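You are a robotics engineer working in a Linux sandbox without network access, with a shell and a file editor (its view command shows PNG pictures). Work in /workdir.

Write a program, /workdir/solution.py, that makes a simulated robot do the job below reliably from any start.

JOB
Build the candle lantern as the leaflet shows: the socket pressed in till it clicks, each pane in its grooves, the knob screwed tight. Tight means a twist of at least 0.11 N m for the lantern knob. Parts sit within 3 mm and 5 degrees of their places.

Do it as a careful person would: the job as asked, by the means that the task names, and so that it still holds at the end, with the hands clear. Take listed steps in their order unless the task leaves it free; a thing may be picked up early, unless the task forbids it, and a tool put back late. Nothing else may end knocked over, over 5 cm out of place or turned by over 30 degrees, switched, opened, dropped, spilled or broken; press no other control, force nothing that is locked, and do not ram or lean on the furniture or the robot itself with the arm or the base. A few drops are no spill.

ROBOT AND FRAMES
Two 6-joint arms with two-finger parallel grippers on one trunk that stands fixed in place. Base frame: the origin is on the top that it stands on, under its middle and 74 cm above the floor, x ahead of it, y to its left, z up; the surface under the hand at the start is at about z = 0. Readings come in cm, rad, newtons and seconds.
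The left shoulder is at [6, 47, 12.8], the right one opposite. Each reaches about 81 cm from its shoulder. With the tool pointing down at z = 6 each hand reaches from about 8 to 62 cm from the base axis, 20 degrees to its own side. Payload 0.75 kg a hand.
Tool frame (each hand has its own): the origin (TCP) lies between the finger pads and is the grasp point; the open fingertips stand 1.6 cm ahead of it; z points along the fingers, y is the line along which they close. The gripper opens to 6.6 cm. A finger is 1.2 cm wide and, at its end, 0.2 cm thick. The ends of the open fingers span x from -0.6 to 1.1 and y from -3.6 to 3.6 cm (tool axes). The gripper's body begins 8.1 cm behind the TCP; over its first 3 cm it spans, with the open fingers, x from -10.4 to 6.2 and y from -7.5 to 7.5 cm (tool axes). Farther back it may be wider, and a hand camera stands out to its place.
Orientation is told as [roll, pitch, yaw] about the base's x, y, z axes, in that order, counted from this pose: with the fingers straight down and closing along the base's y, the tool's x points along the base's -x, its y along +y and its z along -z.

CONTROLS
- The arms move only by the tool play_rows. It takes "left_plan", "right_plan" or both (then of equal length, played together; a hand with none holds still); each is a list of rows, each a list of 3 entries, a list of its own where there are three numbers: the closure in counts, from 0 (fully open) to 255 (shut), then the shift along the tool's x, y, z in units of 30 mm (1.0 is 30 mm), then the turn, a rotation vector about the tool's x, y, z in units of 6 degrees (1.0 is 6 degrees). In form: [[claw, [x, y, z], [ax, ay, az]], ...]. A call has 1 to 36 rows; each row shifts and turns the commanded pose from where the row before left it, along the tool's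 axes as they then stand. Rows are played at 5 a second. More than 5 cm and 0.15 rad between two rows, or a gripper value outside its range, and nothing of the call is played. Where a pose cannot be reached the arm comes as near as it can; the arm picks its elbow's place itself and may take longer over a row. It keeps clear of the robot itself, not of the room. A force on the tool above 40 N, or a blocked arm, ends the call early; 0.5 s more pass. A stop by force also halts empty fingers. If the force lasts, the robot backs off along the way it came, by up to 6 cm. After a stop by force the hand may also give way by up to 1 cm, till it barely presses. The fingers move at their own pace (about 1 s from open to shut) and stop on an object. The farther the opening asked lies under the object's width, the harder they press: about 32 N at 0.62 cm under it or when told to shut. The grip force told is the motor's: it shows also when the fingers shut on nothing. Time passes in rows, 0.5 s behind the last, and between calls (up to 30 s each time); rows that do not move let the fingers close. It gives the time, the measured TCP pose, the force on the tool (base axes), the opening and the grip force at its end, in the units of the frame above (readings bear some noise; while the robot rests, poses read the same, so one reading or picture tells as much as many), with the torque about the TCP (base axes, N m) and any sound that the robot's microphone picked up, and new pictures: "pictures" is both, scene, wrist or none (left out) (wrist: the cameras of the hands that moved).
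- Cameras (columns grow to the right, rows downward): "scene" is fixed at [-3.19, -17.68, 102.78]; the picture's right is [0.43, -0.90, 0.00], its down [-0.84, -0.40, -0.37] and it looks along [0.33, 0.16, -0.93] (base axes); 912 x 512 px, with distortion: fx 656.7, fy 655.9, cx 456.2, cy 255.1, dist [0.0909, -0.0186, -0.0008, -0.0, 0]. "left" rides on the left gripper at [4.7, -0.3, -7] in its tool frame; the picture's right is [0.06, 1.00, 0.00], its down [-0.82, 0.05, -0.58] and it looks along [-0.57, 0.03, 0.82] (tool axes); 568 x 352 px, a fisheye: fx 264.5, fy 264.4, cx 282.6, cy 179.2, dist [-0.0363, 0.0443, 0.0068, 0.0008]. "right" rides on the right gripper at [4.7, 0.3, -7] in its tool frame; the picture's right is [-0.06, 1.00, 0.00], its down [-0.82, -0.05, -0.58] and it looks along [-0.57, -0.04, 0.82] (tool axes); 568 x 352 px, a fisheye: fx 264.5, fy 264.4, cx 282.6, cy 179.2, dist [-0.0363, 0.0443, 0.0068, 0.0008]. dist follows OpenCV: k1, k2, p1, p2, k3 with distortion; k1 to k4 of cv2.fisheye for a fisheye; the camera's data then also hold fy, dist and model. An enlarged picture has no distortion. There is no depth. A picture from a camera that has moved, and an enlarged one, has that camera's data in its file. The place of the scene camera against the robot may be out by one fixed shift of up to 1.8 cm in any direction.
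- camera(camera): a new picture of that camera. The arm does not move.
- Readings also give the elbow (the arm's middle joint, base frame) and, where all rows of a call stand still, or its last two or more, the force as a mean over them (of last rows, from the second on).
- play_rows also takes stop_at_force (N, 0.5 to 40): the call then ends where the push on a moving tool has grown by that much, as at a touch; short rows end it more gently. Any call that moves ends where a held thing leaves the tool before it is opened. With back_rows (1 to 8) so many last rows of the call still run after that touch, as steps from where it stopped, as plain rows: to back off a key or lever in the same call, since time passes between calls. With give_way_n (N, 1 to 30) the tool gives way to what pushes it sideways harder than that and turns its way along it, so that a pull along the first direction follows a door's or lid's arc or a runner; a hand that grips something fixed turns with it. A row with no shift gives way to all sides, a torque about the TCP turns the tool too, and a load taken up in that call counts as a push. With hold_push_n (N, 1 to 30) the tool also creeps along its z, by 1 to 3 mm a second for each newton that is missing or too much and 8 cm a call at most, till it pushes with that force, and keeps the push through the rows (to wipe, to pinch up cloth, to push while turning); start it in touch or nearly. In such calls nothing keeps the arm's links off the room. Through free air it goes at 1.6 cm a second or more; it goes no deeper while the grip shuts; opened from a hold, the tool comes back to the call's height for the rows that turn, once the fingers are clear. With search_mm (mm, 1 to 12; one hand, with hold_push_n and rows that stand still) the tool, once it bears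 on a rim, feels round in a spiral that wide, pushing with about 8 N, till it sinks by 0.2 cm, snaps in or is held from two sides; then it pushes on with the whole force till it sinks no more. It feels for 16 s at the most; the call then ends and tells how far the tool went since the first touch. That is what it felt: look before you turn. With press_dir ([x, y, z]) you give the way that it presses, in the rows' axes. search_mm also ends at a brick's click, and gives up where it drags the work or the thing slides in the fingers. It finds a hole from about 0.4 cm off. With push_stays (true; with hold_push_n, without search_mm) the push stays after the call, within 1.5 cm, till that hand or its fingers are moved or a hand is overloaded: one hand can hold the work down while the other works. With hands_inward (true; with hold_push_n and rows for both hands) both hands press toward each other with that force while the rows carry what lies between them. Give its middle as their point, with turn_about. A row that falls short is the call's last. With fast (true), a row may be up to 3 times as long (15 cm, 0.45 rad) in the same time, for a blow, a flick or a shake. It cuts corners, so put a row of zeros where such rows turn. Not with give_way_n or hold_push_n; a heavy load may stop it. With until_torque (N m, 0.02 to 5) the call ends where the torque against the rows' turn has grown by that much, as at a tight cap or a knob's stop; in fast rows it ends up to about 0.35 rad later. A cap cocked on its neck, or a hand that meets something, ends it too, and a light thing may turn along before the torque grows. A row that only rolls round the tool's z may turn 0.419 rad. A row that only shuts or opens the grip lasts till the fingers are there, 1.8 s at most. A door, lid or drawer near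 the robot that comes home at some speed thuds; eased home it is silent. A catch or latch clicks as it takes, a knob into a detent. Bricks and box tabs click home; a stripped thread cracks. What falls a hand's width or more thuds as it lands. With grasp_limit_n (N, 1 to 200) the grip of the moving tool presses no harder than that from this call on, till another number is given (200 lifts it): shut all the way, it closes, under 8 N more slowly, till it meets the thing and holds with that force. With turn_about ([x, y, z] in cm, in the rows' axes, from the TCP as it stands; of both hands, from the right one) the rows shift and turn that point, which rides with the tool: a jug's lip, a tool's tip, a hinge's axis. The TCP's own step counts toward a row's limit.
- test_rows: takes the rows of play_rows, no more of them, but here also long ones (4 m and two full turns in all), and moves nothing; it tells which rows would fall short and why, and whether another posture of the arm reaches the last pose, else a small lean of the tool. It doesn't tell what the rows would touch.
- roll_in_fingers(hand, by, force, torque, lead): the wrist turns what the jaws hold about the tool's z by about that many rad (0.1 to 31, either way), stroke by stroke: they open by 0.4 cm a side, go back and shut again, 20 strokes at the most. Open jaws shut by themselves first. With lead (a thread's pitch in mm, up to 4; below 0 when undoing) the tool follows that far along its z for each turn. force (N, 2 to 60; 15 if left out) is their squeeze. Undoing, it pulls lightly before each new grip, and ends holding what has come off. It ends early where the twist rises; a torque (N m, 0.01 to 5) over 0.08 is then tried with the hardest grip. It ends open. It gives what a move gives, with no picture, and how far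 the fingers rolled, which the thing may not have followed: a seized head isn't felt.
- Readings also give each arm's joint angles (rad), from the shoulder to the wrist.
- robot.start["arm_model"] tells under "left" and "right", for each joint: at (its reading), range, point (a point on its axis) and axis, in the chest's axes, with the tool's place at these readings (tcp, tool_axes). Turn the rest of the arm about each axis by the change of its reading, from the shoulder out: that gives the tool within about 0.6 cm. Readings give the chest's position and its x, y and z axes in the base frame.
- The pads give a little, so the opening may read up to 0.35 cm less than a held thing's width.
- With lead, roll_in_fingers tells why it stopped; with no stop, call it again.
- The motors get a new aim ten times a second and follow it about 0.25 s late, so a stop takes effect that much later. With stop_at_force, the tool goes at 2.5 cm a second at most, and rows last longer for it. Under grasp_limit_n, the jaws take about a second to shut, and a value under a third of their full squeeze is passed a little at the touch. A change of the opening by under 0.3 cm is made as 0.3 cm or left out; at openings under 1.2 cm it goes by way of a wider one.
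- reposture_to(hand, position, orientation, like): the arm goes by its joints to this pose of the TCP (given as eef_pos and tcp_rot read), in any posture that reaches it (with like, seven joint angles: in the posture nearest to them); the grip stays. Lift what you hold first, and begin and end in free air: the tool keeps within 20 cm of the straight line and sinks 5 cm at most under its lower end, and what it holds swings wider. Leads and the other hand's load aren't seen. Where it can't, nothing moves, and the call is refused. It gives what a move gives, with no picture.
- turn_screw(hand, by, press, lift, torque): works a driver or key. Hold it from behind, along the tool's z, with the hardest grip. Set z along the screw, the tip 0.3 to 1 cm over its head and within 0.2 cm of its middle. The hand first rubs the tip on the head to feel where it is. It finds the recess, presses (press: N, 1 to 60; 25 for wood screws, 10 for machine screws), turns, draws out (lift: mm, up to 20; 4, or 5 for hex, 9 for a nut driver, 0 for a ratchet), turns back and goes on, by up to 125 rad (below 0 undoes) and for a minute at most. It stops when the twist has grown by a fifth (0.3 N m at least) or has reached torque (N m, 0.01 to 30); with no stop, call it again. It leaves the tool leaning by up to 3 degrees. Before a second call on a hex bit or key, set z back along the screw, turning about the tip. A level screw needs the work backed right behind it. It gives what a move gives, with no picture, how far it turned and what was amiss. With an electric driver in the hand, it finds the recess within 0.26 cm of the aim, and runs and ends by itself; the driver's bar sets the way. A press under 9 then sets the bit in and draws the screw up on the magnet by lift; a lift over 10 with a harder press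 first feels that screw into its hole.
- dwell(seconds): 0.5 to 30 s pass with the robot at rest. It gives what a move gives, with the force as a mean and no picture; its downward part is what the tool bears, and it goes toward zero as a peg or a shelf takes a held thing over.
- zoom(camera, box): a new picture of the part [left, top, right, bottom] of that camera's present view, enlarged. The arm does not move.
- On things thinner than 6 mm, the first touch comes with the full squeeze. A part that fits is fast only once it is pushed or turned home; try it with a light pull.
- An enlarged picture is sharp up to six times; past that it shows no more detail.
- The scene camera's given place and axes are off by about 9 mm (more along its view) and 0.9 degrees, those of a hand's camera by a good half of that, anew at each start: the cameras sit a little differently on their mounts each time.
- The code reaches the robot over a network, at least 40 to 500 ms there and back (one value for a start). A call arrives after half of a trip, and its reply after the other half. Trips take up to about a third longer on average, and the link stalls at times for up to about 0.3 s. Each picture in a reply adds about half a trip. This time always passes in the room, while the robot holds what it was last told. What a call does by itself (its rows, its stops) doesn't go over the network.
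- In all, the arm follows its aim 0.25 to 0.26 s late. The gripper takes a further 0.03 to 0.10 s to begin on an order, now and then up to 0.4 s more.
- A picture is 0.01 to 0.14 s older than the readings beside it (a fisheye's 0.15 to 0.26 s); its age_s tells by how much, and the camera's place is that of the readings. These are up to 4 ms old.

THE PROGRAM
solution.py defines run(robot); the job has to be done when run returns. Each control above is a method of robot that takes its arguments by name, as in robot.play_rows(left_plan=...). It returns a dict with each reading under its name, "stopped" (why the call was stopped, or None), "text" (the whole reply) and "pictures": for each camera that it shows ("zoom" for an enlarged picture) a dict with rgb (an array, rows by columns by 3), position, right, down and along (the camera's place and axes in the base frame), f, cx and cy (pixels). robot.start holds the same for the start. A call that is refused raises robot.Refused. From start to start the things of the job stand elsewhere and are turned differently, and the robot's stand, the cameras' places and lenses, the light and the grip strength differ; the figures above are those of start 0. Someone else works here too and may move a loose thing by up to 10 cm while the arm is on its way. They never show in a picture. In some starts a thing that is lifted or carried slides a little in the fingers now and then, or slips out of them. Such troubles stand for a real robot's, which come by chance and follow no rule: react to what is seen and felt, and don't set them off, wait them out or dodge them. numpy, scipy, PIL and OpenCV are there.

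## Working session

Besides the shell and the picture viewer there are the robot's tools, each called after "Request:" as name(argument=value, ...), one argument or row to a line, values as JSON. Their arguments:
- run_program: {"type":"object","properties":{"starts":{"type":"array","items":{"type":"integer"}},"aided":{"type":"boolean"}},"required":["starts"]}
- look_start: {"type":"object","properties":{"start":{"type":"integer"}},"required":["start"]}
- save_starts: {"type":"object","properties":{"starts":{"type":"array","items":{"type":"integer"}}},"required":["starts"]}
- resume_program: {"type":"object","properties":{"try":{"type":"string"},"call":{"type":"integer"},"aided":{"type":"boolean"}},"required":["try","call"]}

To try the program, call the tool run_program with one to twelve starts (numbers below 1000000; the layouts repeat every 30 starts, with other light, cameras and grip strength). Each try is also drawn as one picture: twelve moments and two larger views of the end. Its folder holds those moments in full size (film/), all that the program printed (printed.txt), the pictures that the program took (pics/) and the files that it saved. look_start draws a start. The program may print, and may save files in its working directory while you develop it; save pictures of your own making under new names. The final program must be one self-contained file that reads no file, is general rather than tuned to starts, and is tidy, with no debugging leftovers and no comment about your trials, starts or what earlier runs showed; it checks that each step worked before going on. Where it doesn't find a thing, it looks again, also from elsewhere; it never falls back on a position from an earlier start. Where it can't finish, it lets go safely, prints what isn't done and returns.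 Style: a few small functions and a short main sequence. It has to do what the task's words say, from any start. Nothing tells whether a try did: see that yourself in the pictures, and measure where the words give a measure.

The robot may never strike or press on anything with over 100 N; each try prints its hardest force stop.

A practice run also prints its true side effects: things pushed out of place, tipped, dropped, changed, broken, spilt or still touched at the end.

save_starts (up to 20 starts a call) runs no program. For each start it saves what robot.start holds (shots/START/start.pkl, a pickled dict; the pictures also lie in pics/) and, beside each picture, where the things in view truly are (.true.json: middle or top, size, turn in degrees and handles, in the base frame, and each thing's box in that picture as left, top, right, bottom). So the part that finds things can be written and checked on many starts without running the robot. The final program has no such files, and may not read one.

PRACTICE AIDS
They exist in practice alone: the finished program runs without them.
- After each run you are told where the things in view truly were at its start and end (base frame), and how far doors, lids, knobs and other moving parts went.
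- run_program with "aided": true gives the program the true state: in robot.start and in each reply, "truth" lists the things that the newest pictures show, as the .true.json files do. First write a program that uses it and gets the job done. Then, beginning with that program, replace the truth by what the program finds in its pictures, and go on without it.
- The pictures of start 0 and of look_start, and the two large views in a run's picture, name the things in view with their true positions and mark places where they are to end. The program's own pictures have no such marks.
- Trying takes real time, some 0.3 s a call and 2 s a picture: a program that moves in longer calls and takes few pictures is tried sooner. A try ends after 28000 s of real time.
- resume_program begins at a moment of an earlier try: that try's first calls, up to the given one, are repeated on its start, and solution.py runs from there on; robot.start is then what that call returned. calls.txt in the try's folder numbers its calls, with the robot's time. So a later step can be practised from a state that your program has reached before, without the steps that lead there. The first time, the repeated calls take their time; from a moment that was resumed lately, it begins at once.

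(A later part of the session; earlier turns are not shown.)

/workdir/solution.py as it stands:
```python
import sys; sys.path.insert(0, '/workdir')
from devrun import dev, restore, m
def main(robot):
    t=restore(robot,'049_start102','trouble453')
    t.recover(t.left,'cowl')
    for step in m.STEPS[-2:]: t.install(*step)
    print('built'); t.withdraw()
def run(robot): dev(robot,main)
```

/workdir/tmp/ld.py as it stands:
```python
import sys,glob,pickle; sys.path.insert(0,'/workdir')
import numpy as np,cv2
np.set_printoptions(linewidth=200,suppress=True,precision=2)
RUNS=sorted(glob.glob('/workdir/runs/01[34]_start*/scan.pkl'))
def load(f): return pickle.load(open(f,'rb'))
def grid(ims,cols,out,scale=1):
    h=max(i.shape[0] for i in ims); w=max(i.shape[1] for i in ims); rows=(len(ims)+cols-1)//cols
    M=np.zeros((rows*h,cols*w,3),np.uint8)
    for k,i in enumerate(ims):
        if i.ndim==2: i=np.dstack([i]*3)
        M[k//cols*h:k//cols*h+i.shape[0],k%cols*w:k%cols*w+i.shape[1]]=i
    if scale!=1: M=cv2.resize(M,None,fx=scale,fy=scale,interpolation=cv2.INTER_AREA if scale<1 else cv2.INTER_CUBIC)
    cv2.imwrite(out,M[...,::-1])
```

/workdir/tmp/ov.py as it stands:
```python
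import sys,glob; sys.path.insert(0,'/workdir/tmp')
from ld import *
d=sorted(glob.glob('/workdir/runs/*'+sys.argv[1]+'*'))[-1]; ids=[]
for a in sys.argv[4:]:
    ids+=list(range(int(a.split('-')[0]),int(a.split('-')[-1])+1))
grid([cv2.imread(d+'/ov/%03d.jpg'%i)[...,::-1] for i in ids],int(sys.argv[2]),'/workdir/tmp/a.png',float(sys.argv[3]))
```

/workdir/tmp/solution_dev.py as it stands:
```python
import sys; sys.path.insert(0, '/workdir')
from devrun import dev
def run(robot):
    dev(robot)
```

```bash
cd /workdir; head -48 runs/050_start102/log.txt | cut -c1-190; python tmp/ov.py 050_start102 4 0.5 1-12
```

```text
  0    0 TROUBLE cowl None left [17.31  3.91 14.08] 0.0
  0    0 SAVED trouble0 call 0
  2  860  push left miss [-0.03 -0.02 -0.13] F [0.7, -0.8, -1.9]
  7  866 fit#1 upturned  p [18.95  0.59  1.93] d [-0.01  0.19  1.93] [-0.03  0.07  0.  ] match 0.93 seen 1.00 f 876
  7  866 UPTURNED True
  7  866 PICK upturned cowl right [18.95  0.4   0.  ]
 11  881 fit#2 measure upturned cowl p [18.41  0.75  0.11] d [-0.55  0.35  0.11] [-0.09 -0.07 -0.01] match 0.86 seen 1.00 f 874
 13  884  land right n 1 miss 0.046 dz -0.06
 14  884 fit#3 measure upturned cowl p [18.47  0.75  0.14] d [0.06 0.   0.03] [ 0.21 -0.35 -0.  ] match 0.78 seen 1.00 f 702
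 15  885  push right miss [-0.05  0.04  0.  ] F [0.8, 0.9, 1.8]
 16  887  grip right 4.73 29.7 [18.52  1.01  2.51]
 19  894  push right miss [0.13 0.1  0.31] F [-1.2, -2.2, 14.6]
 21  897 PICK upturned cowl right [ 21.15 -18.9    0.  ]
 24  906 fit#4 measure upturned cowl p [ 20.61 -19.46  -0.62] d [-0.54 -0.56 -0.62] [ 0.   -0.01 -0.01] match 0.94 seen 1.00 f 1005
 26  908  land right n 1 miss 0.056 dz 0.01
 27  908 fit#5 measure upturned cowl p [ 20.54 -19.49  -0.59] d [-0.07 -0.03  0.03] [-0.15  0.05 -0.  ] match 0.92 seen 1.00 f 735
 28  910  push right miss [ 0.05 -0.02  0.04] F [0.3, 1.4, 1.2]
 29  912  grip right 4.75 29.6 [ 19.97 -19.19   1.44]
 40  934 fit#6 upturned  p [ 23.11 -19.72   0.27] d [-0.08  0.03  0.27] [-0.11 -0.09  0.01] match 0.74 seen 1.00 f 859
 40  934 UPTURNED False
 40  934 SAVED cowl call 40
 40  934 PICK cowl right [ 23.19 -19.75  -0.  ]
 43  938 fit#7 measure cowl p [ 23.1  -19.73   0.28] d [-0.09  0.02  0.28] [-0.16 -0.14  0.01] match 0.80 seen 1.00 f 871
 45  942  land right n 1 miss 0.021 dz 0.06
 46  942 fit#8 measure cowl p [ 23.12 -19.76   0.3 ] d [ 0.02 -0.03  0.02] [ 0.04 -0.26 -0.02] match 0.78 seen 0.88 f 768
 47  943  push right miss [ 0.1  -0.03 -0.02] F [-0.5, -0.4, 1.5]
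 48  944  grip right 1.66 30.3 [ 23.32 -19.59   2.68]
 51  952  push right miss [0.13 0.33 0.64] F [0.7, -1.1, 13.7]
 53  954 PICK cowl left [15.64  0.35  0.  ]
 57  968 fit#9 measure cowl p [16.17  0.2   0.7 ] d [ 0.52 -0.15  0.7 ] [ 0.05 -0.09 -0.  ] match 0.89 seen 1.00 f 916
 59  972  land left n 1 miss 0.039 dz -0.04
 60  972 fit#10 measure cowl p [16.22  0.17  0.73] d [ 0.05 -0.02  0.03] [-0.15 -0.11 -0.  ] match 0.87 seen 0.85 f 814
 61  973  push left miss [ 0.01 -0.01  0.06] F [0.2, -1.4, 1.7]
 62  975  grip left 1.68 30.6 [16.28 -0.06  3.16]
 65  980 fit#11 inspect cowl p [ 0.03 -0.03  0.02] d [ 0.03 -0.03  0.02] [-0.44 -0.9   0.  ] match 0.80 seen 0.71 f 764
 66  980 fit#12 sight  p [ 7.36 19.32  0.24] d [-0.01 -0.23  0.  ] [-0.14  0.13  0.21] match 0.97 seen 0.98 f 398
 66  980  lean left [-4.4  -0.2  -2.26]
 67  984  land left n 1 miss 0.232 dz -0.20
 68  984 fit#13 sight  p [ 7.4  19.61  0.27] d [-0.01  0.23  0.06] [ 0.    0.03 -0.09] match 0.99 seen 0.74 f 427
 68  984  lean left [-4.43 -0.2  -2.99]
 74  996  land left n 6 miss 0.029 dz 0.01
 74  996  free 1.0
 75  997  sink dz -0.03 F [0.4, 0.0, 1.7] turn [ 0.24 -0.07  0.96] tq [-0.01  0.05 -0.02]
 76  999  push left miss [-0.01  0.04 -0.02] F [-0.4, 0.1, 1.7]
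 77 1000  push left miss [-0.   -0.04  0.41] F [-0.3, 0.3, 13.7]
 77 1000 DEPTH -0.09 off 0.07
 79 1002 SAVED knob call 79
 79 1002 PICK knob right [37.91 -9.13  0.  ]
```

View /workdir/tmp/a.png

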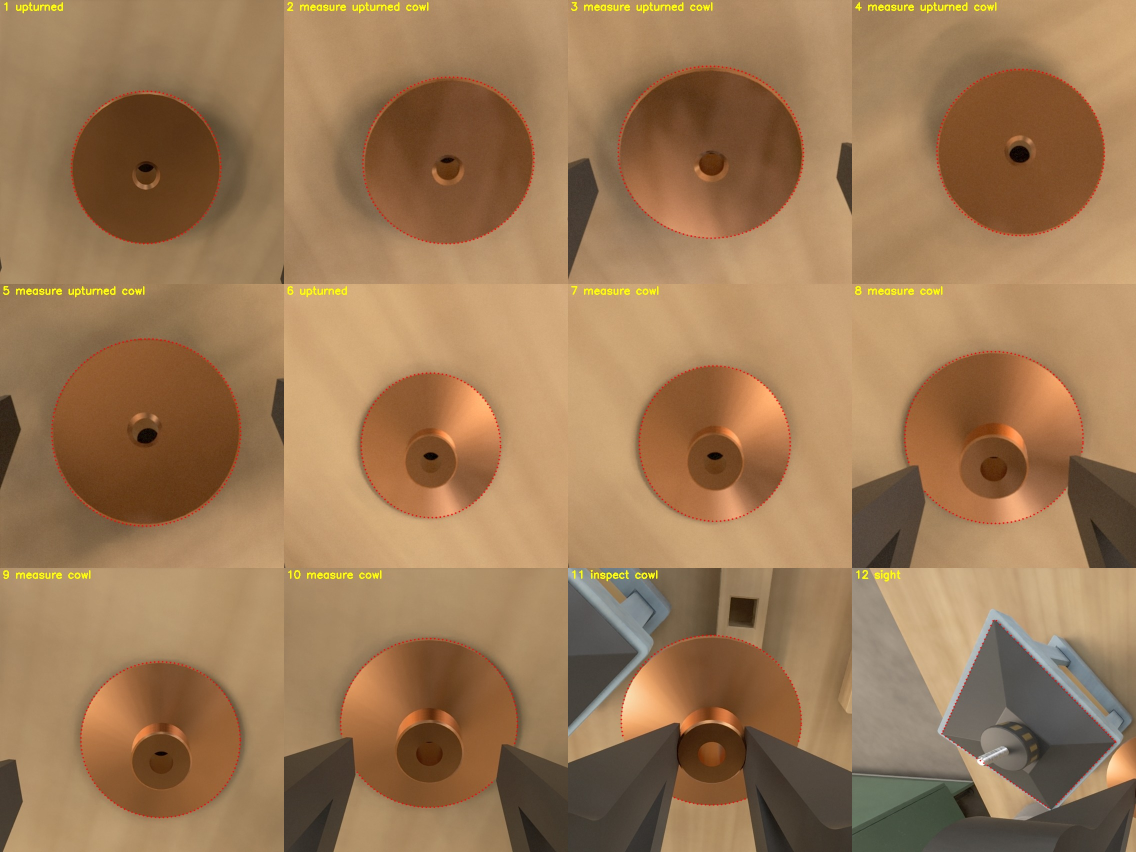

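```bash
cd /workdir; cp lantern.py tmp/lantern_v9.py; sed -i "s/'049_start102','trouble453'/'045_start78','trouble470'/" solution.py
```

```text
(no output)
```

Request:
resume_program(
  try="045_start78",
  call=470,
)

```text
start 78: the program ran to its end; ended at 1500 s after 218 calls; force stops 0; side effects: none; picture: runs/051_start78/film.png
truly, at the start (base frame, cm): lantern base middle [25.9, 5.9, 1.1], turned -96.0 degrees; votive candle middle [41.1, -4.2, 2.9], turned 178.0 degrees; grooved post middle [25.5, 33.9, 5.5], turned 90.0 degrees; amber pane middle [38.5, 33.8, 4.4], turned 0.0 degrees; grooved post middle [25.5, 29.3, 5.5], turned 90.0 degrees; amber pane middle [38.5, 29.4, 4.4], turned 0.0 degrees; grooved post middle [25.5, 24.7, 5.5], turned 90.0 degrees; amber pane middle [38.5, 24.8, 4.4], turned 0.0 degrees; grooved post middle [25.5, 20.1, 5.5], turned 90.0 degrees; amber pane middle [38.5, 20.0, 4.4], turned 0.0 degrees; crown frame middle [13.6, -15.1, 0.9], turned 77.0 degrees; lantern roof middle [28.8, -34.0, 3.4], turned -113.0 degrees; copper cowl middle [40.9, -40.4, 0.8], turned 55.0 degrees; candle socket middle [40.6, 2.9, 1.3], turned 167.0 degrees; lantern knob middle [37.2, -13.4, 1.2], turned 141.0 degrees; lantern leaflet middle [58.7, 3.5, 13.3], turned -90.0 degrees
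truly, at the end (base frame, cm): lantern base middle [12.8, 17.1, 1.1], turned -122.0 degrees; votive candle middle [12.8, 17.1, 4.3], turned -66.0 degrees; grooved post middle [11.6, 22.7, 6.0], turned -122.0 degrees; grooved post middle [7.3, 15.9, 6.0], turned -34.0 degrees; amber pane middle [9.5, 19.3, 6.1], turned -123.0 degrees; grooved post middle [14.0, 11.6, 6.0], turned 57.0 degrees; amber pane middle [10.6, 13.8, 6.1], turned -33.0 degrees; crown frame middle [12.8, 17.2, 11.1], turned 57.0 degrees; lantern roof middle [12.8, 17.2, 14.7], turned -123.0 degrees; copper cowl middle [12.9, 17.1, 16.5], turned -160.0 degrees; candle socket middle [12.8, 17.1, 2.3], turned -161.0 degrees; lantern knob middle [12.8, 17.2, 18.4], turned 118.0 degrees; pouring pan middle [26.5, 59.0, 1.1], turned -90.0 degrees; wick bridge middle [34.5, 59.0, 0.8], turned -90.0 degrees; thumb nut middle [42.0, 61.0, 0.8], turned -90.0 degrees; thumb nut middle [42.0, 68.0, 0.8], turned -90.0 degrees
upturned cowl: a part slipped from the fingers
cowl: a part slipped from the fingers
built
```

```bash
cd /workdir; head -90 runs/051_start78/log.txt | grep -v " land\|push" | cut -c1-170
```

```text
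  0    0 TROUBLE cowl None left [ 9.57 16.47 22.28] 0.0
  0    0 SAVED trouble0 call 0
 12  938 fit#1 upturned  p [-0.48 35.18  1.23] d [ 0.39 -0.28  1.23] [ 0.07 -0.01 -0.01] match 0.92 seen 1.00 f 955
 12  938 UPTURNED True
 12  938 PICK upturned cowl left [-0.88 35.47  0.  ]
 15  944 fit#2 measure upturned cowl p [-0.45 35.19 -0.26] d [ 0.42 -0.27 -0.26] [ 0.1   0.01 -0.  ] match 0.92 seen 1.00 f 973
 18  947 fit#3 measure upturned cowl p [-0.48 35.34 -0.21] d [-0.03  0.15  0.04] [0.09 0.04 0.01] match 0.90 seen 1.00 f 771
 20  950  grip left 4.83 30.8 [-0.77 34.92  2.06]
 22  955 STOPPED play_rows stopped in row 10 (left hand): the held thing left the tool; the commanded pose is now the measured one
 29  968 fit#4 upturned  p [17.28 30.65  1.08] d [-1.13  1.01  1.08] [-0.09 -0.1  -0.02] match 0.89 seen 1.00 f 980
 29  968 UPTURNED True
 29  968 PICK upturned cowl left [18.41 29.63  0.  ]
 32  971 fit#5 measure upturned cowl p [17.28 30.65 -0.37] d [-1.13  1.02 -0.37] [-0.11 -0.09  0.01] match 0.88 seen 1.00 f 967
 37  979 fit#6 measure upturned cowl p [17.15 30.66 -0.29] d [-0.13  0.01  0.07] [ 0.   -0.31  0.02] match 0.86 seen 1.00 f 772
 39  982  grip left 4.79 30.5 [17.7  30.78  2.02]
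 44  995 PICK upturned cowl right [17.01 -1.02 -0.  ]
 48 1009 fit#7 measure upturned cowl p [16.41 -1.61  0.04] d [-0.6  -0.59  0.04] [-0.18  0.07 -0.01] match 0.93 seen 1.00 f 848
 51 1013 fit#8 measure upturned cowl p [16.42 -1.62  0.06] d [ 0.01 -0.01  0.02] [ 0.1  -0.06 -0.  ] match 0.86 seen 1.00 f 694
 53 1016  grip right 4.75 31.0 [16.52 -1.42  2.44]
 58 1026 PICK upturned cowl right [ 19.59 -20.49  -0.  ]
 61 1035 fit#9 measure upturned cowl p [ 19.55 -20.49   0.03] d [-0.05  0.    0.03] [-0.01 -0.   -0.  ] match 0.97 seen 1.00 f 1007
 66 1042 fit#10 measure upturned cowl p [ 19.61 -20.44   0.05] d [0.07 0.05 0.01] [-0.06  0.1   0.  ] match 0.95 seen 1.00 f 728
 68 1046  grip right 4.79 30.6 [ 19.08 -20.13   2.05]
 79 1069 fit#11 upturned  p [ 23.18 -22.47   0.23] d [-0.16 -0.05  0.23] [-0.13 -0.06  0.  ] match 0.85 seen 1.00 f 856
 79 1069 UPTURNED False
 79 1069 SAVED cowl call 79
 79 1069 PICK cowl right [ 23.34 -22.42  -0.  ]
 82 1073 fit#12 measure cowl p [ 23.19 -22.46   0.27] d [-0.15 -0.04  0.27] [-0.17 -0.11  0.  ] match 0.84 seen 1.00 f 877
 86 1079 fit#13 measure cowl p [ 23.19 -22.48   0.27] d [ 0.   -0.02  0.  ] [-0.04 -0.29  0.01] match 0.80 seen 0.87 f 750
 88 1082  grip right 1.67 30.8 [ 23.21 -22.35   2.48]
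 90 1088 STOPPED play_rows stopped in row 18 (right hand): the held thing left the tool; the commanded pose is now the measured one
 90 1088 TROUBLE cowl Trouble('a part slipped from the fingers') right [15.6  -1.02  4.38] 0.0
 90 1088 SAVED trouble90 call 90
 97 1098 fit#14 upturned  p [15.8  -1.2   0.33] d [ 0.03 -0.06  0.33] [-0.05 -0.12  0.  ] match 0.86 seen 1.00 f 858
 97 1098 UPTURNED False
 97 1098 PICK cowl right [15.77 -1.14 -0.  ]
100 1102 fit#15 measure cowl p [15.8  -1.19  0.29] d [ 0.03 -0.05  0.29] [-0.04 -0.15  0.01] match 0.86 seen 1.00 f 874
106 1112 fit#16 measure cowl p [15.81 -1.19  0.32] d [0.01 0.   0.03] [ 0.05 -0.11 -0.  ] match 0.83 seen 0.88 f 754
109 1116  grip right 1.6 31.4 [15.95 -1.1   2.94]
114 1125 PICK cowl left [15.54 -0.82  0.  ]
118 1140 fit#17 measure cowl p [16.16 -0.37 -0.16] d [ 0.62  0.46 -0.16] [ 0.24 -0.19  0.  ] match 0.82 seen 1.00 f 919
122 1145 fit#18 measure cowl p [16.12 -0.31 -0.17] d [-0.05  0.05 -0.01] [-0.14 -0.18 -0.01] match 0.82 seen 0.88 f 813
124 1148  grip left 1.67 30.5 [16.3  -0.42  2.21]
127 1154 fit#19 inspect cowl p [ 0.08 -0.01  0.07] d [ 0.08 -0.01  0.07] [-0.16 -1.3  -0.09] match 0.85 seen 0.72 f 772
128 1154 fit#20 sight  p [13.58 17.46 -0.44] d [-0.26  0.11 -0.03] [ 0.05 -0.23  0.03] match 0.98 seen 1.00 f 399
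128 1154  lean left [ 2.91 -2.2  -0.64]
130 1158 fit#21 sight  p [13.73 17.49 -0.35] d [0.24 0.04 0.04] [-0.    0.01  0.04] match 0.98 seen 0.74 f 427
130 1158  lean left [ 2.9  -2.19 -0.59]
137 1173  free 1.4
138 1175  sink dz 0.12 F [-0.7, -0.5, 1.3] turn [-0.2  -3.06  0.3 ] tq [-0.03 -0.03  0.01]
140 1178 DEPTH -0.14 off 0.12
142 1181 SAVED knob call 142
142 1181 PICK knob right [ 37.79 -12.72   0.  ]
146 1193 fit#22 measure knob p [ 37.26 -13.48   0.19] d [-0.53 -0.76  0.19] [ 0.03 -0.01  0.  ] match 0.71 seen 1.00 f 917
150 1198 fit#23 measure knob p [ 37.26 -13.47   0.1 ] d [-0.    0.   -0.09] [-0.04 -0.04  0.01] match 0.60 seen 1.00 f 965
153 1203  grip right 2.51 30.9 [ 37.44 -13.41   2.31]
158 1214 PICK knob left [14.77 -0.48  0.  ]
162 1228 fit#24 measure knob p [15.38  0.07 -0.32] d [ 0.62  0.55 -0.32] [-0.01 -0.   -0.  ] match 0.73 seen 1.00 f 956
165 1232 fit#25 measure knob p [15.36  0.11 -0.34] d [-0.03  0.04 -0.01] [ 0.   -0.02 -0.  ] match 0.71 seen 1.00 f 976
```

View /workdir/runs/051_start78/film.png

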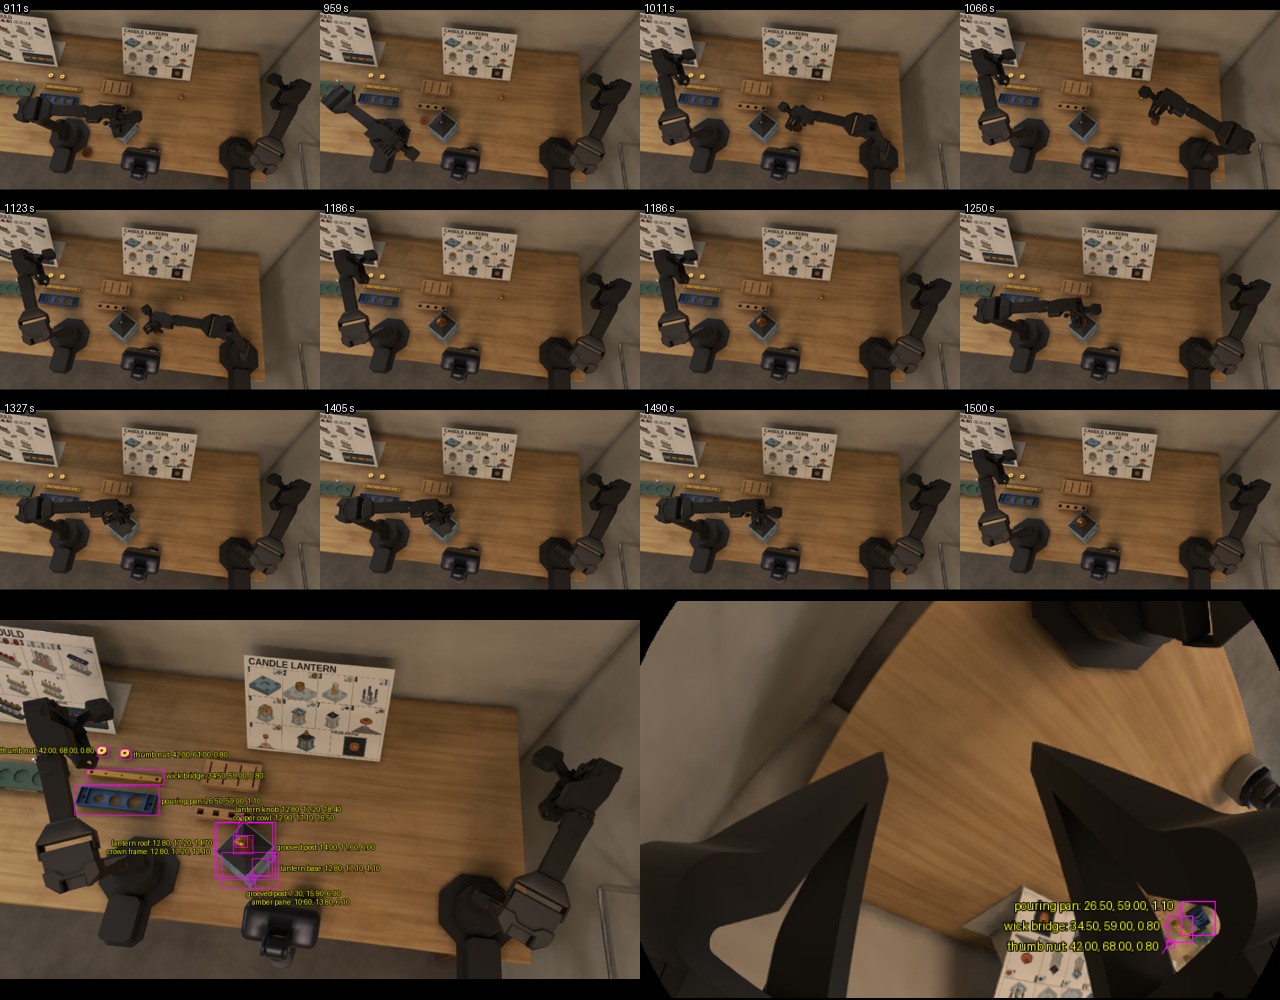

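```bash
cd /workdir; cp tmp/solution_dev.py solution.py
```

```text
(no output)
```

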